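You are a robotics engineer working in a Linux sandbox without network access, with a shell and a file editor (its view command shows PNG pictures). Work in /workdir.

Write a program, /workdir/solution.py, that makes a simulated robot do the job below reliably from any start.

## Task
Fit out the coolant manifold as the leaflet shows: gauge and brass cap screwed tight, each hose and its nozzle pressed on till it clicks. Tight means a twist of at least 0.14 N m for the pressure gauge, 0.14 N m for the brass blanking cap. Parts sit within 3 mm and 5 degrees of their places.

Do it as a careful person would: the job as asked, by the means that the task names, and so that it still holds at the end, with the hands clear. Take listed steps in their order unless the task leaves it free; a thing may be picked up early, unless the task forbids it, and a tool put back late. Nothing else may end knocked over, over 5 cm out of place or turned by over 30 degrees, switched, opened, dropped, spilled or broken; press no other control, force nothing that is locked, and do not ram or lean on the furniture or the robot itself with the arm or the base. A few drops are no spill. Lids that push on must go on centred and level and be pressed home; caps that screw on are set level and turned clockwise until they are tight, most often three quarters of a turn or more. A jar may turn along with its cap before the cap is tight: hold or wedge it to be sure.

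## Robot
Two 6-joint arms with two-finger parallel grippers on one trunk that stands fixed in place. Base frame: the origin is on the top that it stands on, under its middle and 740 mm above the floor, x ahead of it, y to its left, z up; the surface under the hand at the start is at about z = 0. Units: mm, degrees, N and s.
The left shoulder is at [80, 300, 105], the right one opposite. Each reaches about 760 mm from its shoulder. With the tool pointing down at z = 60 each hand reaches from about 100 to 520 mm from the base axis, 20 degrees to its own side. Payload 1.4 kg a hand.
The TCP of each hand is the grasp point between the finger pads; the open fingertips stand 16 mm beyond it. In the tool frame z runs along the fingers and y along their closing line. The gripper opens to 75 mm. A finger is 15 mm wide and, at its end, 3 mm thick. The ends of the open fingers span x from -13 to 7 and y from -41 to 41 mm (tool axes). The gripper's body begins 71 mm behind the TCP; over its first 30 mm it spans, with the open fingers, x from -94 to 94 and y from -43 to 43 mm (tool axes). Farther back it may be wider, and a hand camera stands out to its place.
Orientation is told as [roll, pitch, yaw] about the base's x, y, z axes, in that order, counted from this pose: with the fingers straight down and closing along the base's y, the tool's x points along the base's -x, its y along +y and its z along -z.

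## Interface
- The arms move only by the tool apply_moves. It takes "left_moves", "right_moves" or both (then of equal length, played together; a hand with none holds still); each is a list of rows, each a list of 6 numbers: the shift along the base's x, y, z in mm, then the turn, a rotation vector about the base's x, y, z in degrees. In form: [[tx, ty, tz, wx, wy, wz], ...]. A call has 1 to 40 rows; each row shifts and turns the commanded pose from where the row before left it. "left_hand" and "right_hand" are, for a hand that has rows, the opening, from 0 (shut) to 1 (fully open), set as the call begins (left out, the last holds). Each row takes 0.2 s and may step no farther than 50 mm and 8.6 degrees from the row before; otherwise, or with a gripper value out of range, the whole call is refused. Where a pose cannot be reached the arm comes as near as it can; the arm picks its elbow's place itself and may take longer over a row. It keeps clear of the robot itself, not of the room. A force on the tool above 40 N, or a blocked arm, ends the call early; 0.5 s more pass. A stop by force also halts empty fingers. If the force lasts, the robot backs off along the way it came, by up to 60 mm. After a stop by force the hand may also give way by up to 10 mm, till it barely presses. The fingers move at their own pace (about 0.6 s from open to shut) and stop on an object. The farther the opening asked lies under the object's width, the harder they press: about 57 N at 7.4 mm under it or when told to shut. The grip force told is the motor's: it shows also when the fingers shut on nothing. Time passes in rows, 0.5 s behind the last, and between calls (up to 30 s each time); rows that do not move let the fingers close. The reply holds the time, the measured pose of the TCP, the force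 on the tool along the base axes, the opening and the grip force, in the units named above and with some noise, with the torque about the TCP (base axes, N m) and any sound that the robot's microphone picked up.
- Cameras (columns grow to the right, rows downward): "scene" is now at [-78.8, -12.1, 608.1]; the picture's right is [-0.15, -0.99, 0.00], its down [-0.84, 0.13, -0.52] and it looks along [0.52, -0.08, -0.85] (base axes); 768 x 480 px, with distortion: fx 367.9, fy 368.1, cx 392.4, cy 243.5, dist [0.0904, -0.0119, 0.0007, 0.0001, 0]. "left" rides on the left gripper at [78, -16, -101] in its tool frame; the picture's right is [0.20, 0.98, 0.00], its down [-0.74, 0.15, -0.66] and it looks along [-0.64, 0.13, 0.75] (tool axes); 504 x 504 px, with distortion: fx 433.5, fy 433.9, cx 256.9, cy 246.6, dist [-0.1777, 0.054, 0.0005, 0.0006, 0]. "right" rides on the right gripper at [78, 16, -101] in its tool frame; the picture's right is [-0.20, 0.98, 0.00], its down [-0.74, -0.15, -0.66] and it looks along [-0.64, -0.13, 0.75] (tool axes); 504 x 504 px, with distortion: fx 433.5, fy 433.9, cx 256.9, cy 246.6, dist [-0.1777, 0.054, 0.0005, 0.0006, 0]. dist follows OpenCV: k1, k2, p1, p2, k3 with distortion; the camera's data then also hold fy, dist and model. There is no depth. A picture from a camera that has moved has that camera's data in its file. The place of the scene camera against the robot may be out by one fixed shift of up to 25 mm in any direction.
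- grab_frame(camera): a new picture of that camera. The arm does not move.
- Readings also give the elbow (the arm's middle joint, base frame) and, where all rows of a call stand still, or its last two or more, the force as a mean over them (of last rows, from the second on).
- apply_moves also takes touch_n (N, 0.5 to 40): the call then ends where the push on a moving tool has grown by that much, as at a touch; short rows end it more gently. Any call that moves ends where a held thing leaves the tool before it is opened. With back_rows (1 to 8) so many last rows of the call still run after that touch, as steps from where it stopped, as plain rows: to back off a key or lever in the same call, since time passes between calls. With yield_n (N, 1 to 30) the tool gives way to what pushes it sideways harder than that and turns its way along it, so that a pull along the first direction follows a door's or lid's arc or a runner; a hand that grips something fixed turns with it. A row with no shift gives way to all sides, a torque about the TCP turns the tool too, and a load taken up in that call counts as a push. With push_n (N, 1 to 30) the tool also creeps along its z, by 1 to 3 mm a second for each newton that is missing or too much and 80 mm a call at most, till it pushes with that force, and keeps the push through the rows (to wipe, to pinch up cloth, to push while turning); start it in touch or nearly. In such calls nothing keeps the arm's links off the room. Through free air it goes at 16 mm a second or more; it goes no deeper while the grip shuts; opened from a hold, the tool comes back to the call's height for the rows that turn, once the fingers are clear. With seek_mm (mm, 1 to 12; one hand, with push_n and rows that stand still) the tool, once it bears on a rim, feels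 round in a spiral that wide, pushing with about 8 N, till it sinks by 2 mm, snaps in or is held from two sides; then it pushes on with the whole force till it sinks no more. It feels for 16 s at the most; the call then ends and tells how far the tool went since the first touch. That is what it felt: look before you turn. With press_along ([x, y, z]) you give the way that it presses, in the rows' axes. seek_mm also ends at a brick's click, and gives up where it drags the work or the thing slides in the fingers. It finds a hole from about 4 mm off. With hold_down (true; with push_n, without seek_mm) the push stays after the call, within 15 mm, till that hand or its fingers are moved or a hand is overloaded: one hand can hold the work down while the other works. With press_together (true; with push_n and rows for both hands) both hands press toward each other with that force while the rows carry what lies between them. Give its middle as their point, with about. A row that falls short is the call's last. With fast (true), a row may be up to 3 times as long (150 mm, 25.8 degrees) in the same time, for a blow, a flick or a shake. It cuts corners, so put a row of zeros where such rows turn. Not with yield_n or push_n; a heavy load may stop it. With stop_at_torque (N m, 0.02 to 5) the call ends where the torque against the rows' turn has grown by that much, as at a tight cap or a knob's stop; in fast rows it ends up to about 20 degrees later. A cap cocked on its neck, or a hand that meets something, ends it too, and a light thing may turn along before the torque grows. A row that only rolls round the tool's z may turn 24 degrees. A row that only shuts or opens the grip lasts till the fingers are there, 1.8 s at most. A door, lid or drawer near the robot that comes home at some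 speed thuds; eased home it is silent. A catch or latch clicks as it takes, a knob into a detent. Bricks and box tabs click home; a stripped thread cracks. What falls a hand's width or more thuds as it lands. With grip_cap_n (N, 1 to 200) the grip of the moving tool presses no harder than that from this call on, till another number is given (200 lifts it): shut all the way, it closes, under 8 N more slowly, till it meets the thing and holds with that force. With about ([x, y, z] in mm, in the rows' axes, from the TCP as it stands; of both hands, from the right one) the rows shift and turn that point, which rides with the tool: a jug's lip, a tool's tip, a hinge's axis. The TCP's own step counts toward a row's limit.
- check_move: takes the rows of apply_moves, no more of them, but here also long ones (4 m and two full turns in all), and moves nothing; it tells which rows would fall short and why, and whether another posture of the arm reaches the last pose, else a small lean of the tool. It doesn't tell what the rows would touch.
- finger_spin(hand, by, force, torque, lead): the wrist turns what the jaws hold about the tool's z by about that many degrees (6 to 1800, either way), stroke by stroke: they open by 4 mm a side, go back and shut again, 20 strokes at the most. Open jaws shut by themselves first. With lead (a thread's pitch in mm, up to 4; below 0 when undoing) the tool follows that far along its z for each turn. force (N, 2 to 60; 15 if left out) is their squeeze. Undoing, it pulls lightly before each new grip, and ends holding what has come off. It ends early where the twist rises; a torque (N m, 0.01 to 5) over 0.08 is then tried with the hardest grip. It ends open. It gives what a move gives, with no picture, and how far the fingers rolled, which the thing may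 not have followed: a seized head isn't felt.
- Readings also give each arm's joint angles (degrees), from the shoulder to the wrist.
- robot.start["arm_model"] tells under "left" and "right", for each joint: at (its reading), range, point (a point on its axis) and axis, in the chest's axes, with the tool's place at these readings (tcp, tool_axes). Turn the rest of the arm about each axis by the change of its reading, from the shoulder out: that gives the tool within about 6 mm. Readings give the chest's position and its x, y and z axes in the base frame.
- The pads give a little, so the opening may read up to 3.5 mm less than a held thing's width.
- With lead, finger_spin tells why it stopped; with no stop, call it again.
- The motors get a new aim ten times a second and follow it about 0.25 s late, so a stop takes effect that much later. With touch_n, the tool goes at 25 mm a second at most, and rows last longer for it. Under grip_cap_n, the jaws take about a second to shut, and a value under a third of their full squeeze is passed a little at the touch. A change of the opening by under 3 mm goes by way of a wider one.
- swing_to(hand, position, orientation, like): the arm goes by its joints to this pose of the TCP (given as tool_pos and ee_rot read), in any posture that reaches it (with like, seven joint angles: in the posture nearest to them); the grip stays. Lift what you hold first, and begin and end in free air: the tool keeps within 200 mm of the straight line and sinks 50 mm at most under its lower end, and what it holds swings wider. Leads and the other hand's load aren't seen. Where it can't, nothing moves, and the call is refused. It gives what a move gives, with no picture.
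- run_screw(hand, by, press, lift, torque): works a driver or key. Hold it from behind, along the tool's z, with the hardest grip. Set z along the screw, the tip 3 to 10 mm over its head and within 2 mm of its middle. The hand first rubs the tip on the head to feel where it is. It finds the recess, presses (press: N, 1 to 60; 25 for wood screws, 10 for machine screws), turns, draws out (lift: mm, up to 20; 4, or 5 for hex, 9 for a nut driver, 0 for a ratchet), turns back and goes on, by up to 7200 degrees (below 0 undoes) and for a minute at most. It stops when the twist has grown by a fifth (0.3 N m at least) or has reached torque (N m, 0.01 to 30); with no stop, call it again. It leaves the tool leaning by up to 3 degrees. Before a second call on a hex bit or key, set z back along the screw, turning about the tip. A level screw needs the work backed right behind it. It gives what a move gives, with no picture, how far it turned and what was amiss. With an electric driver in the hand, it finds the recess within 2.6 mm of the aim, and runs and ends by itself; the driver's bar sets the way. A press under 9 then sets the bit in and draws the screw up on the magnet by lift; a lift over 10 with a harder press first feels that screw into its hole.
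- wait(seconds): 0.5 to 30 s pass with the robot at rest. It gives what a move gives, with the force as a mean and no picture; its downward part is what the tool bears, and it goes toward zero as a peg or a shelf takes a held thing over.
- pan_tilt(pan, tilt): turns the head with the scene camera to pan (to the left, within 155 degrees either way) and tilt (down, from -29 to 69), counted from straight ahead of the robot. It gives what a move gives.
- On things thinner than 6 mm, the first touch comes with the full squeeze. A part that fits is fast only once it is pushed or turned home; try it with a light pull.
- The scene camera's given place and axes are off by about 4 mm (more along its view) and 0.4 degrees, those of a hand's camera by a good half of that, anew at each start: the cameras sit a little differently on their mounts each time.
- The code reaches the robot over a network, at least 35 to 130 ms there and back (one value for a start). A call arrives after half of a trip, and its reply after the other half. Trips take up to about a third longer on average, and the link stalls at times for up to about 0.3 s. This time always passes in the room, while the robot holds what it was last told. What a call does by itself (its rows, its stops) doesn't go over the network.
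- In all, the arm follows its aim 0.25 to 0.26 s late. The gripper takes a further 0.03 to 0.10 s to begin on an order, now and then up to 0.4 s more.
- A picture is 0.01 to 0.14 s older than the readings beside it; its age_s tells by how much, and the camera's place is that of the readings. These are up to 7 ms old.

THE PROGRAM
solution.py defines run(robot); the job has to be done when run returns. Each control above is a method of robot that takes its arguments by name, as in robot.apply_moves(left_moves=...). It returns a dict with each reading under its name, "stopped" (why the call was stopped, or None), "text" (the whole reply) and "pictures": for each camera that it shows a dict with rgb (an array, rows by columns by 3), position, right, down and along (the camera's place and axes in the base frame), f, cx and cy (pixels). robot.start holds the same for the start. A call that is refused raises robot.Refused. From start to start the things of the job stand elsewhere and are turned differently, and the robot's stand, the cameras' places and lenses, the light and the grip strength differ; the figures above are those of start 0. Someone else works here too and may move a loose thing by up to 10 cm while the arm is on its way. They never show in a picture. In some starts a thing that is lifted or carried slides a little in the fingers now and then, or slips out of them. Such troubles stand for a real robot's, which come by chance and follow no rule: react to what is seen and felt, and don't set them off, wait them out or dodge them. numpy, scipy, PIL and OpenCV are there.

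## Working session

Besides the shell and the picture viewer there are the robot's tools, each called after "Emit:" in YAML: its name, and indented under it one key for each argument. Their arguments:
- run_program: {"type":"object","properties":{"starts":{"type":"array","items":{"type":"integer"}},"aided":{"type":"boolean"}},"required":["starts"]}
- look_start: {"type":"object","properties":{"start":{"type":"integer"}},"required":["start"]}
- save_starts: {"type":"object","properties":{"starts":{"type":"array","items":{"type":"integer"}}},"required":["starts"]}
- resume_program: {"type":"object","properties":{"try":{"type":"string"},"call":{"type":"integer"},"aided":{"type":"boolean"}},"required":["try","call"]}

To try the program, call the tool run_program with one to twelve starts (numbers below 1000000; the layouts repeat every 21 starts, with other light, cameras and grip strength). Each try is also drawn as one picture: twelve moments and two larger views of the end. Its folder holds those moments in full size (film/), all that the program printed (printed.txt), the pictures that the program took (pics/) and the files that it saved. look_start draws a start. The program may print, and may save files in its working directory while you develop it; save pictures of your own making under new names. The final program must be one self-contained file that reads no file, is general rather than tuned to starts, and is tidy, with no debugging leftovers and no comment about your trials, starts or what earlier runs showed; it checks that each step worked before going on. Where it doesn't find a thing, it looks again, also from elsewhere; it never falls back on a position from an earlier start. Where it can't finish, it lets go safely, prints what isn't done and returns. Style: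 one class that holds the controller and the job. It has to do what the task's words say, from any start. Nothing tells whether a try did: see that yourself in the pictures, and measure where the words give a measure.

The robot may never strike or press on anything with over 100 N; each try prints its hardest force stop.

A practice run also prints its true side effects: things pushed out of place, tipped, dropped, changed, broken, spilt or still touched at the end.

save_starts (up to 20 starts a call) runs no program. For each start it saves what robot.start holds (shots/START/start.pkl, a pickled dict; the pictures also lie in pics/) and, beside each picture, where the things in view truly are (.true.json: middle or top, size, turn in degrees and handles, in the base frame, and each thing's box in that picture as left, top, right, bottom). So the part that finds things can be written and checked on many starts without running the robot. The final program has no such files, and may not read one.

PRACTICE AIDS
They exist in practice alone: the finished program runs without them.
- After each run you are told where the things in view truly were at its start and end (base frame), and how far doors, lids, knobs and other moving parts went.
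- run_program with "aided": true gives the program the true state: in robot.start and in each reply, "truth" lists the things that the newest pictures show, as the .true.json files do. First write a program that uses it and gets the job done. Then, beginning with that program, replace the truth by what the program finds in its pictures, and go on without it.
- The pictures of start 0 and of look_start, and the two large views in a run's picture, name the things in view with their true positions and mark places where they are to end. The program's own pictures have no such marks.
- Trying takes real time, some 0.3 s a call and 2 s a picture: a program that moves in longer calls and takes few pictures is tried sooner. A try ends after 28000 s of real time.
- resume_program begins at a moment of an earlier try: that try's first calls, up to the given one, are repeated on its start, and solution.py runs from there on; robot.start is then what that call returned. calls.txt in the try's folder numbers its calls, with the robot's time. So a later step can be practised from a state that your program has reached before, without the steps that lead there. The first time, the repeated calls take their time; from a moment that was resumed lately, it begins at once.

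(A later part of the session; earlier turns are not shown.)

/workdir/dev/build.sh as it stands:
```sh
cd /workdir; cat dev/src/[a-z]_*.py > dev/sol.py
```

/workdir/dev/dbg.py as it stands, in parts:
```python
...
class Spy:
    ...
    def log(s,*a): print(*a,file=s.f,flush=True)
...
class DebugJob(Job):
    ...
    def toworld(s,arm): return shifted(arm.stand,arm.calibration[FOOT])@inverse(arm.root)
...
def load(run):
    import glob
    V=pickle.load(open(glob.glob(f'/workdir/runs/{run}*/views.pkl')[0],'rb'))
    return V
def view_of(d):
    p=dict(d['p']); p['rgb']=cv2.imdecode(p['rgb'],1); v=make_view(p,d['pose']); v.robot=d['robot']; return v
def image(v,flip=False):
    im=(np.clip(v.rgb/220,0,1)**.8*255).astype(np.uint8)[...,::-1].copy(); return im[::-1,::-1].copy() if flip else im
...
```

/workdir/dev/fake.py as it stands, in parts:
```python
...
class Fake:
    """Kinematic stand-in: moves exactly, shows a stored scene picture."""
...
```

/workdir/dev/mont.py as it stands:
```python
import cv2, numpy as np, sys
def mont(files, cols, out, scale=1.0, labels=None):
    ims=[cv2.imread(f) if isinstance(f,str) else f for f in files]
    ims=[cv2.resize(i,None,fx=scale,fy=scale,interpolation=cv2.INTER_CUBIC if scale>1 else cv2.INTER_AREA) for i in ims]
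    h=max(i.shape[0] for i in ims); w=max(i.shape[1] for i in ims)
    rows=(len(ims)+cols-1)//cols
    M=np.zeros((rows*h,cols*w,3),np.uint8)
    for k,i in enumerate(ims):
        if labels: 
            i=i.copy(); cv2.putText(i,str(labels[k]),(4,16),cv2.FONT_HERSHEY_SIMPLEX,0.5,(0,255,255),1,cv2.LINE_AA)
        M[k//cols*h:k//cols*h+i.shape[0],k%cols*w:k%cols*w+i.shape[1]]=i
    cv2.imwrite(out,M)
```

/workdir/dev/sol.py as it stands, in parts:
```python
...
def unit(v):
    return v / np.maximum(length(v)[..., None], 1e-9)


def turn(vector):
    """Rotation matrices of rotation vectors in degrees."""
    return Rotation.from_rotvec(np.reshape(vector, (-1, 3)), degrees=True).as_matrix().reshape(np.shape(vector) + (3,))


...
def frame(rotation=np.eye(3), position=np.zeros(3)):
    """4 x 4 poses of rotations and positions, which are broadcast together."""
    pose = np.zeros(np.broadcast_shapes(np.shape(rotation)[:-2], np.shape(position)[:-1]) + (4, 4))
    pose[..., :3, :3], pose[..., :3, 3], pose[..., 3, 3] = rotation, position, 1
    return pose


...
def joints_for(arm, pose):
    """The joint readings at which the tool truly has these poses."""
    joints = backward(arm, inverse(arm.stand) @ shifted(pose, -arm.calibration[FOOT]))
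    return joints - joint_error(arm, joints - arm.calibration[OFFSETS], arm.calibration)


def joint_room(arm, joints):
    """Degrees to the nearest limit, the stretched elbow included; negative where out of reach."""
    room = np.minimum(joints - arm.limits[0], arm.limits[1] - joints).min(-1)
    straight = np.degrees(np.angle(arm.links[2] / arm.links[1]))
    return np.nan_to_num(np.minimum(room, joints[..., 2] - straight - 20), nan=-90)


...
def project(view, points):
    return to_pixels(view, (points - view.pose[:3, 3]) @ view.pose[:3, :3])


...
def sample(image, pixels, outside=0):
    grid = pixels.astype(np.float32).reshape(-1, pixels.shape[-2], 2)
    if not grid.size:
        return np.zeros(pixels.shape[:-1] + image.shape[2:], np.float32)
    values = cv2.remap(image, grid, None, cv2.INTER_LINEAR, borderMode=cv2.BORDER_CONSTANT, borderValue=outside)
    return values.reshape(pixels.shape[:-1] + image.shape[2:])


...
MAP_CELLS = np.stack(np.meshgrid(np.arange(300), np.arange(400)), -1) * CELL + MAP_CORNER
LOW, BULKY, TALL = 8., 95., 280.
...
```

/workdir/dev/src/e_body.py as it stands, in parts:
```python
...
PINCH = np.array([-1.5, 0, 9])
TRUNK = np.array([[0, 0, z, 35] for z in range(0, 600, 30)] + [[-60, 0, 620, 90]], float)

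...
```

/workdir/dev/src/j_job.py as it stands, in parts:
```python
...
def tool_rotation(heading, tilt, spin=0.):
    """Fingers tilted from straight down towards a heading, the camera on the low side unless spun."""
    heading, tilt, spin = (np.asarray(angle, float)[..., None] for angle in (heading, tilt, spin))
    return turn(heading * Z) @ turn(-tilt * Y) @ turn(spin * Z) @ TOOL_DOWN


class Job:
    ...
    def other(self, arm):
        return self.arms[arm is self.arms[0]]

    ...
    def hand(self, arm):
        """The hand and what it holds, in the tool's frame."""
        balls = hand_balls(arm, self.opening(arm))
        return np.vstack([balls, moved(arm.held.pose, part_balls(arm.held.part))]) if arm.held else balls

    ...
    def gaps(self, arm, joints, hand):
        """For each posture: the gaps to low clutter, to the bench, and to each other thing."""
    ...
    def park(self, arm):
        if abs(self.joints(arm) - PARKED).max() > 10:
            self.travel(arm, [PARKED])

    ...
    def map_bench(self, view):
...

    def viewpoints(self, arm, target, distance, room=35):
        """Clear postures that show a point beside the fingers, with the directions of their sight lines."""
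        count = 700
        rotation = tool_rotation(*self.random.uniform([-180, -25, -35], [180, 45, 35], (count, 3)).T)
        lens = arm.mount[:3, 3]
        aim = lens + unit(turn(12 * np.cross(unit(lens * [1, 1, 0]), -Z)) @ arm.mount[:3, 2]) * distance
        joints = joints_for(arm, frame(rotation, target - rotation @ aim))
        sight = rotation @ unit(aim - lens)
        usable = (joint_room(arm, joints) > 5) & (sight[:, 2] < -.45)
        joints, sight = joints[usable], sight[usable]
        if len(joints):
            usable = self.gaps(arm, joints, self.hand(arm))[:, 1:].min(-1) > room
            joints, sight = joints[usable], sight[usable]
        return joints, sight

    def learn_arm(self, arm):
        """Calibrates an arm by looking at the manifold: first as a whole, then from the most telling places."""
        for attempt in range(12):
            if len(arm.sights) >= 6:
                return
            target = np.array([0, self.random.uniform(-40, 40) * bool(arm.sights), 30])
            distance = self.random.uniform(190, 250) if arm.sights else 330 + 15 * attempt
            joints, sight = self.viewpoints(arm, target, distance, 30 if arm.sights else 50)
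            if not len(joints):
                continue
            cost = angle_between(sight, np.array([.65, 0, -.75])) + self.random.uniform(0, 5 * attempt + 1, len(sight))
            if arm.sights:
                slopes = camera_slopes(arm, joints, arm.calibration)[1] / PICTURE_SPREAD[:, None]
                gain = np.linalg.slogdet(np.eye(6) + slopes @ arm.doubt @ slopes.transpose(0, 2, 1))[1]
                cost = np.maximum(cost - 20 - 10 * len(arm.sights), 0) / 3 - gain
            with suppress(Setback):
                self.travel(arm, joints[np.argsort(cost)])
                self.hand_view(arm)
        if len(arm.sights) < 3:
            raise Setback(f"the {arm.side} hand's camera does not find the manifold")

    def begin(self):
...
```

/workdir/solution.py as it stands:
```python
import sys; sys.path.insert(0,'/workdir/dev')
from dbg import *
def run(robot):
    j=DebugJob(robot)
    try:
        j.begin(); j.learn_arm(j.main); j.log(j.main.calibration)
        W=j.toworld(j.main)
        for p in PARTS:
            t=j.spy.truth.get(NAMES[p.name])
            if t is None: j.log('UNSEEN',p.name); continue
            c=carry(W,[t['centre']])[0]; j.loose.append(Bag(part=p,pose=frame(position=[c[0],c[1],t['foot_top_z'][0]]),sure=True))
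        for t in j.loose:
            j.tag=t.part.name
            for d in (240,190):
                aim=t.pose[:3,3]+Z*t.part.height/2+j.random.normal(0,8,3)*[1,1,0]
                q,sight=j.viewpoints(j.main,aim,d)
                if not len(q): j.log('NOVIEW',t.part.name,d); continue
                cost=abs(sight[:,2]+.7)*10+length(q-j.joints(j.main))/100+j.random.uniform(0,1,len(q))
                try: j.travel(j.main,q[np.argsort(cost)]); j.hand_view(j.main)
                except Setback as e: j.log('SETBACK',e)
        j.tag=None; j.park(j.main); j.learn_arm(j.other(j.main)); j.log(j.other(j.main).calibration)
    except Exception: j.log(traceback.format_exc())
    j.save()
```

Emit:
run_program:
  starts: [0]
  aided: true

```text
start 0: the program ran to its end; ended at 98 s after 77 calls; force stops 0; side effects: none; picture: runs/019_start0/film.png
truly, at the start (base frame, mm): pressure gauge middle [188.0, -225.0, 17.0], turned 12.0 degrees; brass blanking cap middle [420.0, -483.0, 8.0], turned -177.0 degrees; long coolant hose middle [432.0, 16.0, 63.0], turned -67.0 degrees; medium coolant hose middle [383.0, -5.0, 49.0], turned -67.0 degrees; short coolant hose middle [399.0, -161.0, 25.0], turned 22.0 degrees; needle nozzle middle [420.0, -353.0, 20.0], turned 165.0 degrees; shower nozzle middle [306.0, -199.0, 16.0], turned 20.0 degrees; wide nozzle middle [198.0, -289.0, 14.0], turned 86.0 degrees; yellow collet middle [419.0, 182.0, 23.0], turned -90.0 degrees; blue collet middle [363.0, 182.0, 23.0], turned -90.0 degrees; blue collet middle [307.0, 182.0, 23.0], turned -90.0 degrees; knurled collet nut middle [255.0, 289.0, 11.0], turned -90.0 degrees; nozzle peg board middle [340.0, -425.0, 9.0], turned -90.0 degrees; ball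 stylus middle [419.0, 128.0, 47.0], turned -90.0 degrees; spot drill middle [363.0, 128.0, 43.0], turned -90.0 degrees; collet block middle [335.0, 155.0, 9.0], turned -90.0 degrees
truly, at the end (base frame, mm): pressure gauge middle [188.0, -225.0, 17.0], turned 12.0 degrees; brass blanking cap middle [420.0, -483.0, 8.0], turned -177.0 degrees; long coolant hose middle [432.0, 16.0, 63.0], turned -67.0 degrees; medium coolant hose middle [383.0, -5.0, 49.0], turned -67.0 degrees; short coolant hose middle [399.0, -161.0, 25.0], turned 22.0 degrees; needle nozzle middle [420.0, -353.0, 20.0], turned 165.0 degrees; shower nozzle middle [306.0, -199.0, 16.0], turned 20.0 degrees; wide nozzle middle [198.0, -289.0, 14.0], turned 86.0 degrees; hose peg board middle [358.0, -15.0, 9.0], turned -67.0 degrees; nozzle peg board middle [340.0, -425.0, 9.0], turned -90.0 degrees; coolant manifold leaflet middle [609.0, -212.0, 133.0], turned -89.0 degrees; engraving point middle [307.0, 128.0, 42.0], turned -90.0 degrees; spot drill middle [363.0, 128.0, 43.0], turned -90.0 degrees; edge finder middle [251.0, 128.0, 45.0], turned -90.0 degrees; ball stylus middle [419.0, 128.0, 47.0], turned -90.0 degrees; collet block middle [335.0, 155.0, 9.0], turned -90.0 degrees
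```

```bash
cd /workdir; cut -c1-170 runs/019_start0/log.txt
```

```text
  1 l 14 {'left_hand': 0.67} t 3.4 p [342.2 299.4 436.1] F [-1.   1.5 -2.8] M [0.01, 0.01, -0.03] o 49.9 0.0  
  2 r 14 {'right_hand': 0.67} t 6.7 p [ 345.  -299.   434.3] F [ 0.2 -0.7 -1.9] M [0.03, 0.06, 0.01] o 50.0 0.1  
3 scene 0
  5 r 12  t 9.9 p [-141.5   43.6  175.3] F [-0.4 -0.1  0.3] M [-0.03, -0.03, 0.01] o 50.0 0.0  
6 view 1 right placed [-2.6 19.2  1.4  2.2 -4.3  0.6]
  8 r 19  t 14.7 p [-13.4 -16.1 105.4] F [ 0.2  1.1 -0.5] M [-0.02, -0.02, -0.02] o 50.0 0.0  
9 view 2 right placed [ 3.1 -0.1 -0.7  0.7 -0.  -0.1]
  11 r 24  t 20.3 p [ -7.6 -17.2 109.2] F [-0.6  0.9  0.1] M [0.02, -0.01, -0.04] o 50.0 0.1  
12 view 3 right placed [-0.9 -2.   0.5  0.2 -0.4  0. ]
  14 r 21  t 25.4 p [-43.  -21.6  89.1] F [ 0.   1.1 -0.4] M [-0.01, 0.01, -0.02] o 50.0 0.1  
15 view 4 right placed [-0.9 -1.1 -0.9  0.3  0.2 -0. ]
  17 r 25  t 31.2 p [ -0.3  36.1 112.5] F [ 0.1 -0.4  0.4] M [0.05, -0.01, -0.01] o 50.0 0.0  
18 view 5 right placed [-0.3  0.8 -0.5 -0.1  0.2  0. ]
  20 r 35  t 39.0 p [-24.8 -21.8 148.1] F [-0.1  0.1 -0.4] M [0.01, 0.01, 0.0] o 50.0 0.1  
21 view 6 right placed [ 1.4  0.1  0.7  0.   0.2 -0. ]
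[-10.1  13.1  -0.5   0.1  -0.3  -0.3  -4.2  -1.2  -1.1  -0.1   0.3   0.3  -0.   -0.9  -2.2  -0.   -0.1   0. ]
NOVIEW pressure gauge 240
  23 r 26  t 45.0 p [-182.5  -17.9   84.3] F [-0.2 -0.4  0.8] M [0.0, -0.01, -0.02] o 50.0 0.1  
24 view 7 right - 
  26 r 12  t 48.3 p [  -9.8 -210.1   99.6] F [-0.2  1.5  0. ] M [0.0, -0.03, -0.02] o 50.0 0.1  
27 view 8 right - 
  29 r 4  t 50.0 p [  32.7 -236.4   69.8] F [-0.8  0.2  0.6] M [0.02, 0.05, -0.02] o 50.0 0.1  
30 view 9 right - 
  32 r 17  t 54.3 p [ 39.4 170.4 157.7] F [-1.  -0.7 -0.6] M [-0.04, 0.01, -0.02] o 50.0 0.0  
33 view 10 right - 
NOVIEW long hose 190
  35 r 4  t 56.0 p [-20.  183.4 141. ] F [ 1.3 -0.   0.7] M [0.01, -0.01, 0.0] o 50.0 0.1  
36 view 11 right - 
NOVIEW medium hose 190
  38 r 8  t 58.5 p [-22.6  34.8 120.4] F [0.1 0.1 0.6] M [0.01, -0.02, 0.03] o 50.0 0.1  
39 view 12 right placed [-0.2 -0.8  0.1 -0.1 -0.  -0.1]
  41 r 19  t 63.1 p [54.4 35.2 89.4] F [-0.1  0.1  0.4] M [0.0, 0.03, -0.01] o 50.0 0.0  
42 view 13 right placed [ 1.3  0.6 -0.5 -0.1  0.3 -0.1]
  44 r 11  t 66.2 p [  18.5 -170.   112.7] F [ 1.8 -0.7 -0.2] M [-0.01, 0.04, 0.02] o 50.0 0.1  
45 view 14 right - 
  47 r 4  t 67.9 p [  29.8 -162.7   79.9] F [-0.3  0.4  0.1] M [0.0, -0.01, 0.02] o 50.0 0.0  
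48 view 15 right placed [ 0.5 -0.8 -0.3  0.4  0.  -0.1]
  50 r 7  t 70.2 p [-76.  -41.7 112.4] F [-0.4 -0.4 -0.5] M [0.02, -0.04, 0.02] o 50.0 0.0  
51 view 16 right placed [ 1.2 -0.7 -0.4  0.1 -0.1 -0.3]
  53 r 9  t 72.8 p [-67.4   2.   80.4] F [ 0.1 -0.2 -0.2] M [0.0, 0.0, 0.01] o 50.0 0.1  
54 view 17 right placed [ 0.4 -1.5 -0.1  0.1  0.  -0.2]
NOVIEW wide nozzle 240
  56 r 7  t 75.1 p [-155.1 -101.5   70.5] F [ 1.3 -0.2  0.6] M [0.01, 0.02, -0.02] o 50.0 0.1  
57 view 18 right - 
  59 r 18  t 79.5 p [-14.1 -82.3 453.8] F [ 0.1 -0.7  0.1] M [0.0, -0.03, 0.02] o 50.0 0.1  
  61 l 20  t 84.2 p [-140.3   72.4  163.6] F [-0.8  1.7 -0.5] M [-0.04, -0.02, 0.0] o 49.9 0.1  
62 view 19 left placed [ 2.4  7.1 -7.7 -0.7  2.1  2.3]
  64 l 6  t 86.2 p [-47.2  31.5  83. ] F [-0.2  1.8 -1. ] M [-0.01, 0.01, 0.03] o 49.9 0.0  
65 view 20 left placed [ 1.5  0.7  1.8 -0.1  0.1 -0.4]
  67 l 12  t 89.4 p [-43.3  20.9  82.5] F [ 0.5  1.4 -0.1] M [0.0, 0.0, 0.04] o 49.9 0.1  
68 view 21 left placed [-0.1  0.6  0.8 -0.  -0.1 -0.2]
  70 l 17  t 93.6 p [-35.2  33.4  89.7] F [ 0.1 -0.1  0.1] M [-0.04, 0.01, -0.01] o 49.9 0.1  
71 view 22 left placed [-0.3 -1.2  1.   0.1  0.4 -0.2]
  73 l 6  t 95.7 p [-41.  117.7 103. ] F [ 0.5 -0.7  0.3] M [0.01, 0.02, 0.0] o 49.9 0.0  
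74 view 23 left placed [-1.  -0.9  2.2 -0.3  0.1 -0.1]
  76 l 5  t 97.5 p [-13.8  43.1  93.8] F [-0.7  0.3 -0.2] M [-0.03, -0.04, 0.0] o 49.9 0.1  
77 view 24 left placed [-0.6  0.3  0.9 -0.1  0.  -0.1]
[ 0.1 14.4 -0.6  1.1  1.4 -0.8 -0.  -2.  -1.7  0.1 -0.3 -0.1 -0.4 -0.1  1.1  0.1 -0.  -0. ]
real time 66 cpu 5
```

```bash
cd /workdir; python3 - <<'EOF'
p='dev/src/j_job.py'; s=open(p).read()
s=s.replace('''    def viewpoints(self, arm, target, distance, room=35):
        """Clear postures that show a point beside the fingers, with the directions of their sight lines."""
        count = 700
        rotation = tool_rotation(*self.random.uniform([-180, -25, -35], [180, 45, 35], (count, 3)).T)
        lens = arm.mount[:3, 3]
        aim = lens + unit(turn(12 * np.cross(unit(lens * [1, 1, 0]), -Z)) @ arm.mount[:3, 2]) * distance
        joints = joints_for(arm, frame(rotation, target - rotation @ aim))
        sight = rotation @ unit(aim - lens)
        usable = (joint_room(arm, joints) > 5) & (sight[:, 2] < -.45)
        joints, sight = joints[usable], sight[usable]
        if len(joints):
            usable = self.gaps(arm, joints, self.hand(arm))[:, 1:].min(-1) > room
            joints, sight = joints[usable], sight[usable]
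        return joints, sight
''','''    def viewpoints(self, arm, target, nearest, farthest, room=30):
        """Clear postures that show a point beside the fingers, with their lines of sight."""
        *angles, distance = self.random.uniform([-180, -30, -45, nearest], [180, 50, 45, farthest], (3000, 4)).T
        rotation = tool_rotation(*angles)
        sight = rotation @ unit(arm.mount[:3, 2] + .35 * Z) * distance[:, None]
        joints = joints_for(arm, frame(rotation, target - sight - rotation @ arm.mount[:3, 3]))
        usable = np.flatnonzero((joint_room(arm, joints) > 5) & (sight[:, 2] < -.4 * distance))[:500]
        usable = usable[self.gaps(arm, joints[usable], self.hand(arm))[:, 1:].min(-1) > room]
        return joints[usable], sight[usable]
''')
s=s.replace('''            distance = self.random.uniform(190, 250) if arm.sights else 330 + 15 * attempt
            joints, sight = self.viewpoints(arm, target, distance, 30 if arm.sights else 50)
''','''            joints, sight = self.viewpoints(arm, target, *((190, 260, 30) if arm.sights else (320, 380, 50)))
''')
open(p,'w').write(s)
s=open('solution.py').read()
s=s.replace("for d in (240,190):","for d in (220,180):").replace("j.viewpoints(j.main,aim,d)","j.viewpoints(j.main,aim,d,d+60)").replace("abs(sight[:,2]+.7)","abs(unit(sight)[:,2]+.7)")
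s=s.replace("""j.tag=None; j.park(j.main); j.learn_arm(j.other(j.main)); j.log(j.other(j.main).calibration)""","pass")
s=s.replace("        W=j.toworld(j.main)\n","        W=j.toworld(j.main); j.views[0]['toworld']=W\n")
open('solution.py','w').write(s)
EOF
sh dev/build.sh
cat > dev/mapv.py <<'EOF'
from dbg import *
from mont import mont
def mapimg(d):
    v=view_of(d); j=Bag(covered=np.ones(MAP_CELLS.shape[:2],bool)); Job.map_bench(j,v)
    px=project(v,np.concatenate([MAP_CELLS,0*MAP_CELLS[...,:1]],-1)); im=sample(image(v).astype(np.float32),px).astype(np.uint8)
    for h,c in ((LOW,(255,255,255)),(BULKY,(0,255,255)),(TALL,(0,0,255))):
        m=(j.clutter[h]<0).astype(np.uint8); im[(m-cv2.erode(m,np.ones((3,3))))>0]=c
    return im.transpose(1,0,2)[::-1,::-1][60:230,50:380].copy()
if __name__=='__main__':
    runs=sys.argv[1].split(','); mont([mapimg(load(r)[0]) for r in runs],int(sys.argv[2]),'/workdir/tmp/a.png',float(sys.argv[3]),runs)
EOF
cd tmp; python3 -c "
import sys; sys.path[:0]=['/workdir','/workdir/dev']
from fake import *
j=DebugJob(Fake(0)); j.begin()
print(j.viewpoints(j.main,np.array([5000,0,0]),200,300))
"; cd ../dev; python3 mapv.py 019 1 3
```

```text
(array([], shape=(0, 6), dtype=float64), array([], shape=(0, 3), dtype=float64))
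```

View /workdir/tmp/a.png

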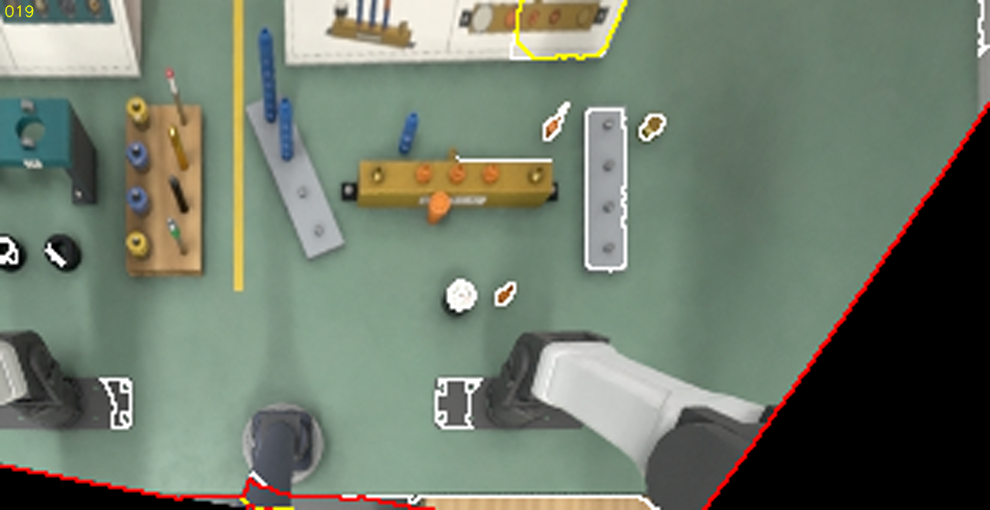

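```bash
cd /workdir; python3 - <<'EOF'
p='dev/src/e_body.py'; s=open(p).read()
s=s.replace("TRUNK = np.array([[0, 0, z, 35] for z in range(0, 600, 30)] + [[-60, 0, 620, 90]], float)","TRUNK = np.array([[0, 0, 0, 48], [0, 0, 40, 40]] + [[10 - z / 4, 0, z, 25] for z in range(70, 640, 35)])")
open(p,'w').write(s)
EOF
sh dev/build.sh
```

```text
(no output)
```

Emit:
run_program:
  starts: [1,2,3,4,5,6,7,8,9,10]
  aided: true

```text
start 1: the program ran to its end; ended at 81 s after 69 calls; force stops 0; side effects: none; picture: runs/020_start1/film.png
truly, at the start (base frame, mm): pressure gauge middle [187.0, -47.0, 17.0], turned -102.0 degrees; brass blanking cap middle [419.0, -242.0, 8.0], turned -146.0 degrees; long coolant hose middle [424.0, -58.0, 63.0], turned -103.0 degrees; medium coolant hose middle [371.0, -46.0, 49.0], turned -103.0 degrees; short coolant hose middle [132.0, -12.0, 25.0], turned -122.0 degrees; needle nozzle middle [427.0, -303.0, 20.0], turned 18.0 degrees; wide nozzle middle [298.0, -221.0, 14.0], turned 149.0 degrees; yellow collet middle [419.0, 182.0, 23.0], turned -90.0 degrees; blue collet middle [363.0, 182.0, 23.0], turned -90.0 degrees; blue collet middle [307.0, 182.0, 23.0], turned -90.0 degrees; knurled collet nut middle [255.0, 289.0, 11.0], turned -90.0 degrees; nozzle peg board middle [340.0, -425.0, 9.0], turned -90.0 degrees; ball stylus middle [419.0, 128.0, 47.0], turned -90.0 degrees; knurled collet nut middle [255.0, 363.0, 11.0], turned -90.0 degrees; spot drill middle [363.0, 128.0, 43.0], turned -90.0 degrees; collet block middle [335.0, 155.0, 9.0], turned -90.0 degrees
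truly, at the end (base frame, mm): pressure gauge middle [187.0, -47.0, 17.0], turned -102.0 degrees; brass blanking cap middle [419.0, -242.0, 8.0], turned -146.0 degrees; long coolant hose middle [424.0, -58.0, 63.0], turned -103.0 degrees; medium coolant hose middle [371.0, -46.0, 49.0], turned -103.0 degrees; short coolant hose middle [132.0, -12.0, 25.0], turned -122.0 degrees; shower nozzle middle [394.0, -521.0, 16.0], turned 129.0 degrees; wide nozzle middle [298.0, -221.0, 14.0], turned 149.0 degrees; hose peg board middle [345.0, -40.0, 9.0], turned -103.0 degrees; nozzle peg board middle [340.0, -425.0, 9.0], turned -90.0 degrees; coolant manifold leaflet middle [592.0, -241.0, 133.0], turned -87.0 degrees; engraving point middle [307.0, 128.0, 42.0], turned -90.0 degrees; edge finder middle [251.0, 128.0, 45.0], turned -90.0 degrees; spot drill middle [363.0, 128.0, 43.0], turned -90.0 degrees; ball stylus middle [419.0, 128.0, 47.0], turned -90.0 degrees; collet block middle [335.0, 155.0, 9.0], turned -90.0 degrees; blue collet middle [307.0, 182.0, 23.0], turned -90.0 degrees

start 2: the program ran to its end; ended at 66 s after 57 calls; force stops 0; side effects: none; picture: runs/020_start2/film.png
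truly, at the start (base frame, mm): pressure gauge middle [436.0, -100.0, 17.0], turned -51.0 degrees; brass blanking cap middle [414.0, -241.0, 8.0], turned -37.0 degrees; long coolant hose middle [289.0, -25.0, 63.0], turned -61.0 degrees; medium coolant hose middle [241.0, -51.0, 49.0], turned -61.0 degrees; short coolant hose middle [245.0, -188.0, 25.0], turned 161.0 degrees; shower nozzle middle [227.0, -267.0, 16.0], turned -132.0 degrees; yellow collet middle [419.0, 182.0, 23.0], turned -90.0 degrees; blue collet middle [363.0, 182.0, 23.0], turned -90.0 degrees; blue collet middle [307.0, 182.0, 23.0], turned -90.0 degrees; knurled collet nut middle [255.0, 289.0, 11.0], turned -90.0 degrees; nozzle peg board middle [340.0, -425.0, 9.0], turned -90.0 degrees; ball stylus middle [419.0, 128.0, 47.0], turned -90.0 degrees; spot drill middle [363.0, 128.0, 43.0], turned -90.0 degrees; knurled collet nut middle [255.0, 363.0, 11.0], turned -90.0 degrees; collet block middle [335.0, 155.0, 9.0], turned -90.0 degrees; engraving point middle [307.0, 128.0, 42.0], turned -90.0 degrees
truly, at the end (base frame, mm): pressure gauge middle [436.0, -100.0, 17.0], turned -51.0 degrees; brass blanking cap middle [414.0, -241.0, 8.0], turned -37.0 degrees; long coolant hose middle [289.0, -25.0, 63.0], turned -61.0 degrees; medium coolant hose middle [241.0, -51.0, 49.0], turned -61.0 degrees; short coolant hose middle [245.0, -188.0, 25.0], turned 161.0 degrees; needle nozzle middle [130.0, -311.0, 20.0], turned 171.0 degrees; shower nozzle middle [227.0, -267.0, 16.0], turned -132.0 degrees; wide nozzle middle [126.0, -364.0, 14.0], turned -135.0 degrees; hose peg board middle [218.0, -64.0, 9.0], turned -61.0 degrees; nozzle peg board middle [340.0, -425.0, 9.0], turned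 -90.0 degrees; edge finder middle [251.0, 128.0, 45.0], turned -90.0 degrees; engraving point middle [307.0, 128.0, 42.0], turned -90.0 degrees; spot drill middle [363.0, 128.0, 43.0], turned -90.0 degrees; coolant manifold leaflet middle [614.0, -211.0, 133.0], turned -91.0 degrees; collet block middle [335.0, 155.0, 9.0], turned -90.0 degrees; blue collet middle [363.0, 182.0, 23.0], turned -90.0 degrees

start 3: the program ran to its end; ended at 80 s after 69 calls; force stops 0; side effects: none; picture: runs/020_start3/film.png
truly, at the start (base frame, mm): pressure gauge middle [239.0, -349.0, 17.0], turned -4.0 degrees; brass blanking cap middle [235.0, -186.0, 8.0], turned -88.0 degrees; long coolant hose middle [421.0, -51.0, 63.0], turned -101.0 degrees; medium coolant hose middle [368.0, -41.0, 49.0], turned -101.0 degrees; short coolant hose middle [178.0, -135.0, 25.0], turned -49.0 degrees; needle nozzle middle [272.0, -267.0, 20.0], turned 138.0 degrees; shower nozzle middle [443.0, -166.0, 16.0], turned -111.0 degrees; wide nozzle middle [455.0, -257.0, 14.0], turned 166.0 degrees; yellow collet middle [419.0, 182.0, 23.0], turned -90.0 degrees; blue collet middle [363.0, 182.0, 23.0], turned -90.0 degrees; blue collet middle [307.0, 182.0, 23.0], turned -90.0 degrees; knurled collet nut middle [255.0, 289.0, 11.0], turned -90.0 degrees; nozzle peg board middle [340.0, -425.0, 9.0], turned -90.0 degrees; ball stylus middle [419.0, 128.0, 47.0], turned -90.0 degrees; spot drill middle [363.0, 128.0, 43.0], turned -90.0 degrees; collet block middle [335.0, 155.0, 9.0], turned -90.0 degrees
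truly, at the end (base frame, mm): pressure gauge middle [198.0, -284.0, 17.0], turned -4.0 degrees; brass blanking cap middle [235.0, -186.0, 8.0], turned -88.0 degrees; long coolant hose middle [421.0, -51.0, 63.0], turned -101.0 degrees; medium coolant hose middle [368.0, -41.0, 49.0], turned -101.0 degrees; short coolant hose middle [178.0, -135.0, 25.0], turned -49.0 degrees; needle nozzle middle [272.0, -267.0, 20.0], turned 138.0 degrees; shower nozzle middle [443.0, -166.0, 16.0], turned -111.0 degrees; wide nozzle middle [455.0, -257.0, 14.0], turned 166.0 degrees; nozzle peg board middle [340.0, -425.0, 9.0], turned -90.0 degrees; coolant manifold leaflet middle [599.0, -241.0, 133.0], turned -88.0 degrees; hose peg board middle [341.0, -36.0, 9.0], turned -101.0 degrees; spot drill middle [363.0, 128.0, 43.0], turned -90.0 degrees; ball stylus middle [419.0, 128.0, 47.0], turned -90.0 degrees; engraving point middle [307.0, 128.0, 42.0], turned -90.0 degrees; edge finder middle [251.0, 128.0, 45.0], turned -90.0 degrees; collet block middle [335.0, 155.0, 9.0], turned -90.0 degrees

start 4: the program ran to its end; ended at 81 s after 63 calls; force stops 0; side effects: none; picture: runs/020_start4/film.png
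truly, at the start (base frame, mm): pressure gauge middle [458.0, 69.0, 17.0], turned -95.0 degrees; brass blanking cap middle [412.0, -292.0, 8.0], turned -34.0 degrees; long coolant hose middle [331.0, -26.0, 63.0], turned -70.0 degrees; medium coolant hose middle [280.0, -44.0, 49.0], turned -70.0 degrees; short coolant hose middle [348.0, -165.0, 25.0], turned 158.0 degrees; needle nozzle middle [231.0, -263.0, 20.0], turned -151.0 degrees; wide nozzle middle [125.0, -270.0, 14.0], turned 105.0 degrees; yellow collet middle [369.0, 182.0, 23.0], turned -90.0 degrees; coolant manifold leaflet middle [557.0, -260.0, 133.0], turned -94.0 degrees; blue collet middle [313.0, 182.0, 23.0], turned -90.0 degrees; tool holder leaflet middle [539.0, 400.0, 133.0], turned -90.0 degrees; ball stylus middle [369.0, 128.0, 47.0], turned -90.0 degrees; spot drill middle [313.0, 128.0, 43.0], turned -90.0 degrees; blue collet middle [257.0, 182.0, 23.0], turned -90.0 degrees; nozzle peg board middle [290.0, -425.0, 9.0], turned -90.0 degrees; collet block middle [285.0, 155.0, 9.0], turned -90.0 degrees
truly, at the end (base frame, mm): pressure gauge middle [458.0, 69.0, 17.0], turned -95.0 degrees; brass blanking cap middle [412.0, -292.0, 8.0], turned -34.0 degrees; long coolant hose middle [331.0, -26.0, 63.0], turned -70.0 degrees; medium coolant hose middle [280.0, -44.0, 49.0], turned -70.0 degrees; short coolant hose middle [348.0, -165.0, 25.0], turned 158.0 degrees; needle nozzle middle [231.0, -263.0, 20.0], turned -151.0 degrees; shower nozzle middle [321.0, -503.0, 16.0], turned 79.0 degrees; wide nozzle middle [125.0, -270.0, 14.0], turned 105.0 degrees; nozzle peg board middle [290.0, -425.0, 9.0], turned -90.0 degrees; coolant manifold leaflet middle [557.0, -260.0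, 133.0], turned -94.0 degrees; tool holder leaflet middle [539.0, 400.0, 133.0], turned -90.0 degrees; blue collet middle [313.0, 182.0, 23.0], turned -90.0 degrees; yellow collet middle [369.0, 182.0, 23.0], turned -90.0 degrees; ball stylus middle [369.0, 128.0, 47.0], turned -90.0 degrees; spot drill middle [313.0, 128.0, 43.0], turned -90.0 degrees; blue collet middle [257.0, 182.0, 23.0], turned -90.0 degrees

start 5: the program ran to its end; ended at 87 s after 69 calls; force stops 0; side effects: none; picture: runs/020_start5/film.png
truly, at the start (base frame, mm): pressure gauge middle [89.0, -47.0, 17.0], turned 144.0 degrees; brass blanking cap middle [119.0, -108.0, 8.0], turned -84.0 degrees; long coolant hose middle [374.0, -33.0, 63.0], turned -89.0 degrees; medium coolant hose middle [320.0, -34.0, 49.0], turned -89.0 degrees; short coolant hose middle [443.0, 69.0, 25.0], turned 100.0 degrees; needle nozzle middle [359.0, -113.0, 20.0], turned 88.0 degrees; shower nozzle middle [371.0, -352.0, 16.0], turned 122.0 degrees; wide nozzle middle [348.0, -188.0, 14.0], turned 2.0 degrees; coolant manifold leaflet middle [540.0, -238.0, 133.0], turned -84.0 degrees; yellow collet middle [369.0, 182.0, 23.0], turned -90.0 degrees; tool holder leaflet middle [539.0, 400.0, 133.0], turned -90.0 degrees; blue collet middle [313.0, 182.0, 23.0], turned -90.0 degrees; ball stylus middle [369.0, 128.0, 47.0], turned -90.0 degrees; spot drill middle [313.0, 128.0, 43.0], turned -90.0 degrees; blue collet middle [257.0, 182.0, 23.0], turned -90.0 degrees; nozzle peg board middle [290.0, -425.0, 9.0], turned -90.0 degrees
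truly, at the end (base frame, mm): pressure gauge middle [89.0, -47.0, 17.0], turned 144.0 degrees; brass blanking cap middle [119.0, -108.0, 8.0], turned -84.0 degrees; long coolant hose middle [374.0, -33.0, 63.0], turned -89.0 degrees; medium coolant hose middle [320.0, -34.0, 49.0], turned -89.0 degrees; short coolant hose middle [443.0, 69.0, 25.0], turned 100.0 degrees; needle nozzle middle [359.0, -113.0, 20.0], turned 88.0 degrees; shower nozzle middle [371.0, -352.0, 16.0], turned 122.0 degrees; wide nozzle middle [348.0, -188.0, 14.0], turned 2.0 degrees; hose peg board middle [293.0, -34.0, 9.0], turned -89.0 degrees; nozzle peg board middle [290.0, -425.0, 9.0], turned -90.0 degrees; coolant manifold leaflet middle [540.0, -238.0, 133.0], turned -84.0 degrees; engraving point middle [257.0, 128.0, 42.0], turned -90.0 degrees; spot drill middle [313.0, 128.0, 43.0], turned -90.0 degrees; edge finder middle [201.0, 128.0, 45.0], turned -90.0 degrees; ball stylus middle [369.0, 128.0, 47.0], turned -90.0 degrees; collet block middle [285.0, 155.0, 9.0], turned -90.0 degrees

start 6: the program ran to its end; ended at 76 s after 63 calls; force stops 0; side effects: none; picture: runs/020_start6/film.png
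truly, at the start (base frame, mm): pressure gauge middle [445.0, -71.0, 17.0], turned -3.0 degrees; long coolant hose middle [305.0, -44.0, 63.0], turned -73.0 degrees; medium coolant hose middle [254.0, -60.0, 49.0], turned -73.0 degrees; short coolant hose middle [247.0, -154.0, 25.0], turned 8.0 degrees; shower nozzle middle [232.0, -255.0, 16.0], turned -50.0 degrees; wide nozzle middle [279.0, -343.0, 14.0], turned -128.0 degrees; yellow collet middle [419.0, 182.0, 23.0], turned -90.0 degrees; blue collet middle [363.0, 182.0, 23.0], turned -90.0 degrees; blue collet middle [307.0, 182.0, 23.0], turned -90.0 degrees; knurled collet nut middle [255.0, 289.0, 11.0], turned -90.0 degrees; nozzle peg board middle [340.0, -425.0, 9.0], turned -90.0 degrees; ball stylus middle [419.0, 128.0, 47.0], turned -90.0 degrees; spot drill middle [363.0, 128.0, 43.0], turned -90.0 degrees; knurled collet nut middle [255.0, 363.0, 11.0], turned -90.0 degrees; collet block middle [335.0, 155.0, 9.0], turned -90.0 degrees; yellow collet middle [251.0, 182.0, 23.0], turned -90.0 degrees
truly, at the end (base frame, mm): pressure gauge middle [445.0, -71.0, 17.0], turned -3.0 degrees; long coolant hose middle [305.0, -44.0, 63.0], turned -73.0 degrees; medium coolant hose middle [254.0, -60.0, 49.0], turned -73.0 degrees; short coolant hose middle [247.0, -154.0, 25.0], turned 8.0 degrees; shower nozzle middle [232.0, -255.0, 16.0], turned -50.0 degrees; wide nozzle middle [279.0, -343.0, 14.0], turned -128.0 degrees; nozzle peg board middle [340.0, -425.0, 9.0], turned -90.0 degrees; hose peg board middle [228.0, -68.0, 9.0], turned -73.0 degrees; coolant manifold leaflet middle [610.0, -256.0, 133.0], turned -92.0 degrees; blue collet middle [363.0, 182.0, 23.0], turned -90.0 degrees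; blue collet middle [307.0, 182.0, 23.0], turned -90.0 degrees; spot drill middle [363.0, 128.0, 43.0], turned -90.0 degrees; knurled collet nut middle [255.0, 289.0, 11.0], turned -90.0 degrees; edge finder middle [251.0, 128.0, 45.0], turned -90.0 degrees; engraving point middle [307.0, 128.0, 42.0], turned -90.0 degrees; yellow collet middle [419.0, 182.0, 23.0], turned -90.0 degrees

start 7: the program ran to its end; ended at 78 s after 69 calls; force stops 0; side effects: none; picture: runs/020_start7/film.png
truly, at the start (base frame, mm): pressure gauge middle [128.0, -121.0, 17.0], turned -83.0 degrees; brass blanking cap middle [208.0, -434.0, 14.0], turned -17.0 degrees; long coolant hose middle [290.0, -43.0, 63.0], turned -91.0 degrees; medium coolant hose middle [236.0, -42.0, 49.0], turned -91.0 degrees; short coolant hose middle [233.0, -205.0, 25.0], turned 5.0 degrees; needle nozzle middle [336.0, -502.0, 20.0], turned 111.0 degrees; shower nozzle middle [381.0, -514.0, 16.0], turned 152.0 degrees; wide nozzle middle [366.0, -270.0, 14.0], turned -63.0 degrees; yellow collet middle [369.0, 182.0, 23.0], turned -90.0 degrees; blue collet middle [313.0, 182.0, 23.0], turned -90.0 degrees; tool holder leaflet middle [539.0, 400.0, 133.0], turned -90.0 degrees; ball stylus middle [369.0, 128.0, 47.0], turned -90.0 degrees; blue collet middle [257.0, 182.0, 23.0], turned -90.0 degrees; spot drill middle [313.0, 128.0, 43.0], turned -90.0 degrees; collet block middle [285.0, 155.0, 9.0], turned -90.0 degrees; knurled collet nut middle [205.0, 289.0, 11.0], turned -90.0 degrees
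truly, at the end (base frame, mm): pressure gauge middle [128.0, -121.0, 17.0], turned -83.0 degrees; long coolant hose middle [290.0, -43.0, 63.0], turned -91.0 degrees; medium coolant hose middle [236.0, -42.0, 49.0], turned -91.0 degrees; short coolant hose middle [233.0, -205.0, 25.0], turned 5.0 degrees; wide nozzle middle [366.0, -270.0, 14.0], turned -63.0 degrees; nozzle peg board middle [222.0, -400.0, 9.0], turned -94.0 degrees; coolant manifold leaflet middle [555.0, -193.0, 133.0], turned -93.0 degrees; hose peg board middle [209.0, -42.0, 9.0], turned -91.0 degrees; tool holder leaflet middle [539.0, 400.0, 133.0], turned -90.0 degrees; blue collet middle [313.0, 182.0, 23.0], turned -90.0 degrees; yellow collet middle [369.0, 182.0, 23.0], turned -90.0 degrees; ball stylus middle [369.0, 128.0, 47.0], turned -90.0 degrees; spot drill middle [313.0, 128.0, 43.0], turned -90.0 degrees; blue collet middle [257.0, 182.0, 23.0], turned -90.0 degrees; engraving point middle [257.0, 128.0, 42.0], turned -90.0 degrees; knurled collet nut middle [205.0, 289.0, 11.0], turned -90.0 degrees

start 8: the program ran to its end; ended at 78 s after 69 calls; force stops 0; side effects: none; picture: runs/020_start8/film.png
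truly, at the start (base frame, mm): pressure gauge middle [426.0, -109.0, 17.0], turned -109.0 degrees; brass blanking cap middle [240.0, -246.0, 8.0], turned 65.0 degrees; long coolant hose middle [532.0, 121.0, 63.0], turned -76.0 degrees; medium coolant hose middle [480.0, 108.0, 49.0], turned -76.0 degrees; short coolant hose middle [210.0, -75.0, 25.0], turned 147.0 degrees; needle nozzle middle [412.0, -167.0, 20.0], turned 18.0 degrees; shower nozzle middle [224.0, -149.0, 16.0], turned -69.0 degrees; wide nozzle middle [288.0, -205.0, 14.0], turned -86.0 degrees; yellow collet middle [419.0, 282.0, 23.0], turned -90.0 degrees; blue collet middle [363.0, 282.0, 23.0], turned -90.0 degrees; ball stylus middle [419.0, 228.0, 47.0], turned -90.0 degrees; spot drill middle [363.0, 228.0, 43.0], turned -90.0 degrees; blue collet middle [307.0, 282.0, 23.0], turned -90.0 degrees; collet block middle [335.0, 255.0, 9.0], turned -90.0 degrees; nozzle peg board middle [340.0, -325.0, 9.0], turned -90.0 degrees; engraving point middle [307.0, 228.0, 42.0], turned -90.0 degrees
truly, at the end (base frame, mm): pressure gauge middle [426.0, -109.0, 17.0], turned -109.0 degrees; brass blanking cap middle [240.0, -246.0, 8.0], turned 65.0 degrees; long coolant hose middle [532.0, 121.0, 63.0], turned -76.0 degrees; medium coolant hose middle [480.0, 108.0, 49.0], turned -76.0 degrees; short coolant hose middle [210.0, -75.0, 25.0], turned 147.0 degrees; needle nozzle middle [412.0, -167.0, 20.0], turned 18.0 degrees; shower nozzle middle [224.0, -149.0, 16.0], turned -69.0 degrees; wide nozzle middle [288.0, -205.0, 14.0], turned -86.0 degrees; nozzle peg board middle [340.0, -325.0, 9.0], turned -90.0 degrees; coolant manifold leaflet middle [576.0, -192.0, 133.0], turned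 -91.0 degrees; hose peg board middle [454.0, 101.0, 9.0], turned -76.0 degrees; spot drill middle [363.0, 228.0, 43.0], turned -90.0 degrees; ball stylus middle [419.0, 228.0, 47.0], turned -90.0 degrees; engraving point middle [307.0, 228.0, 42.0], turned -90.0 degrees; edge finder middle [251.0, 228.0, 45.0], turned -90.0 degrees; blue collet middle [363.0, 282.0, 23.0], turned -90.0 degrees

start 9: the program ran to its end; ended at 77 s after 69 calls; force stops 0; side effects: none; picture: runs/020_start9/film.png
truly, at the start (base frame, mm): pressure gauge middle [231.0, -99.0, 17.0], turned -81.0 degrees; brass blanking cap middle [166.0, -169.0, 8.0], turned 58.0 degrees; long coolant hose middle [493.0, 56.0, 63.0], turned -105.0 degrees; medium coolant hose middle [441.0, 70.0, 49.0], turned -105.0 degrees; short coolant hose middle [106.0, -85.0, 25.0], turned -33.0 degrees; needle nozzle middle [254.0, -308.0, 20.0], turned 128.0 degrees; shower nozzle middle [433.0, -176.0, 16.0], turned 88.0 degrees; wide nozzle middle [273.0, -258.0, 14.0], turned 42.0 degrees; yellow collet middle [419.0, 232.0, 23.0], turned -90.0 degrees; blue collet middle [363.0, 232.0, 23.0], turned -90.0 degrees; blue collet middle [307.0, 232.0, 23.0], turned -90.0 degrees; ball stylus middle [419.0, 178.0, 47.0], turned -90.0 degrees; spot drill middle [363.0, 178.0, 43.0], turned -90.0 degrees; collet block middle [335.0, 205.0, 9.0], turned -90.0 degrees; nozzle peg board middle [340.0, -375.0, 9.0], turned -90.0 degrees; engraving point middle [307.0, 178.0, 42.0], turned -90.0 degrees
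truly, at the end (base frame, mm): pressure gauge middle [231.0, -99.0, 17.0], turned -81.0 degrees; brass blanking cap middle [166.0, -169.0, 8.0], turned 58.0 degrees; long coolant hose middle [493.0, 56.0, 63.0], turned -105.0 degrees; medium coolant hose middle [441.0, 70.0, 49.0], turned -105.0 degrees; short coolant hose middle [106.0, -85.0, 25.0], turned -33.0 degrees; needle nozzle middle [254.0, -308.0, 20.0], turned 128.0 degrees; shower nozzle middle [433.0, -176.0, 16.0], turned 88.0 degrees; wide nozzle middle [273.0, -258.0, 14.0], turned 42.0 degrees; nozzle peg board middle [340.0, -375.0, 9.0], turned -90.0 degrees; hose peg board middle [414.0, 77.0, 9.0], turned -105.0 degrees; coolant manifold leaflet middle [619.0, -214.0, 133.0], turned -89.0 degrees; edge finder middle [251.0, 178.0, 45.0], turned -90.0 degrees; engraving point middle [307.0, 178.0, 42.0], turned -90.0 degrees; spot drill middle [363.0, 178.0, 43.0], turned -90.0 degrees; ball stylus middle [419.0, 178.0, 47.0], turned -90.0 degrees; collet block middle [335.0, 205.0, 9.0], turned -90.0 degrees

start 10: the program ran to its end; ended at 78 s after 66 calls; force stops 0; side effects: none; picture: runs/020_start10/film.png
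truly, at the start (base frame, mm): pressure gauge middle [248.0, -170.0, 17.0], turned 132.0 degrees; brass blanking cap middle [432.0, -255.0, 8.0], turned -123.0 degrees; long coolant hose middle [407.0, -5.0, 63.0], turned -84.0 degrees; medium coolant hose middle [354.0, -10.0, 49.0], turned -84.0 degrees; short coolant hose middle [279.0, -113.0, 25.0], turned 159.0 degrees; needle nozzle middle [173.0, -326.0, 20.0], turned 169.0 degrees; yellow collet middle [419.0, 182.0, 23.0], turned -90.0 degrees; blue collet middle [363.0, 182.0, 23.0], turned -90.0 degrees; blue collet middle [307.0, 182.0, 23.0], turned -90.0 degrees; knurled collet nut middle [255.0, 289.0, 11.0], turned -90.0 degrees; nozzle peg board middle [340.0, -425.0, 9.0], turned -90.0 degrees; knurled collet nut middle [255.0, 363.0, 11.0], turned -90.0 degrees; ball stylus middle [419.0, 128.0, 47.0], turned -90.0 degrees; spot drill middle [363.0, 128.0, 43.0], turned -90.0 degrees; collet block middle [335.0, 155.0, 9.0], turned -90.0 degrees; yellow collet middle [251.0, 182.0, 23.0], turned -90.0 degrees
truly, at the end (base frame, mm): pressure gauge middle [248.0, -170.0, 17.0], turned 132.0 degrees; brass blanking cap middle [432.0, -255.0, 8.0], turned -123.0 degrees; long coolant hose middle [407.0, -5.0, 63.0], turned -84.0 degrees; medium coolant hose middle [354.0, -10.0, 49.0], turned -84.0 degrees; short coolant hose middle [279.0, -113.0, 25.0], turned 159.0 degrees; needle nozzle middle [173.0, -326.0, 20.0], turned 169.0 degrees; shower nozzle middle [296.0, -509.0, 16.0], turned 5.0 degrees; wide nozzle middle [391.0, -492.0, 14.0], turned 43.0 degrees; nozzle peg board middle [340.0, -425.0, 9.0], turned -90.0 degrees; coolant manifold leaflet middle [593.0, -161.0, 133.0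], turned -83.0 degrees; blue collet middle [307.0, 182.0, 23.0], turned -90.0 degrees; blue collet middle [363.0, 182.0, 23.0], turned -90.0 degrees; knurled collet nut middle [255.0, 289.0, 11.0], turned -90.0 degrees; spot drill middle [363.0, 128.0, 43.0], turned -90.0 degrees; edge finder middle [251.0, 128.0, 45.0], turned -90.0 degrees; engraving point middle [307.0, 128.0, 42.0], turned -90.0 degrees
```

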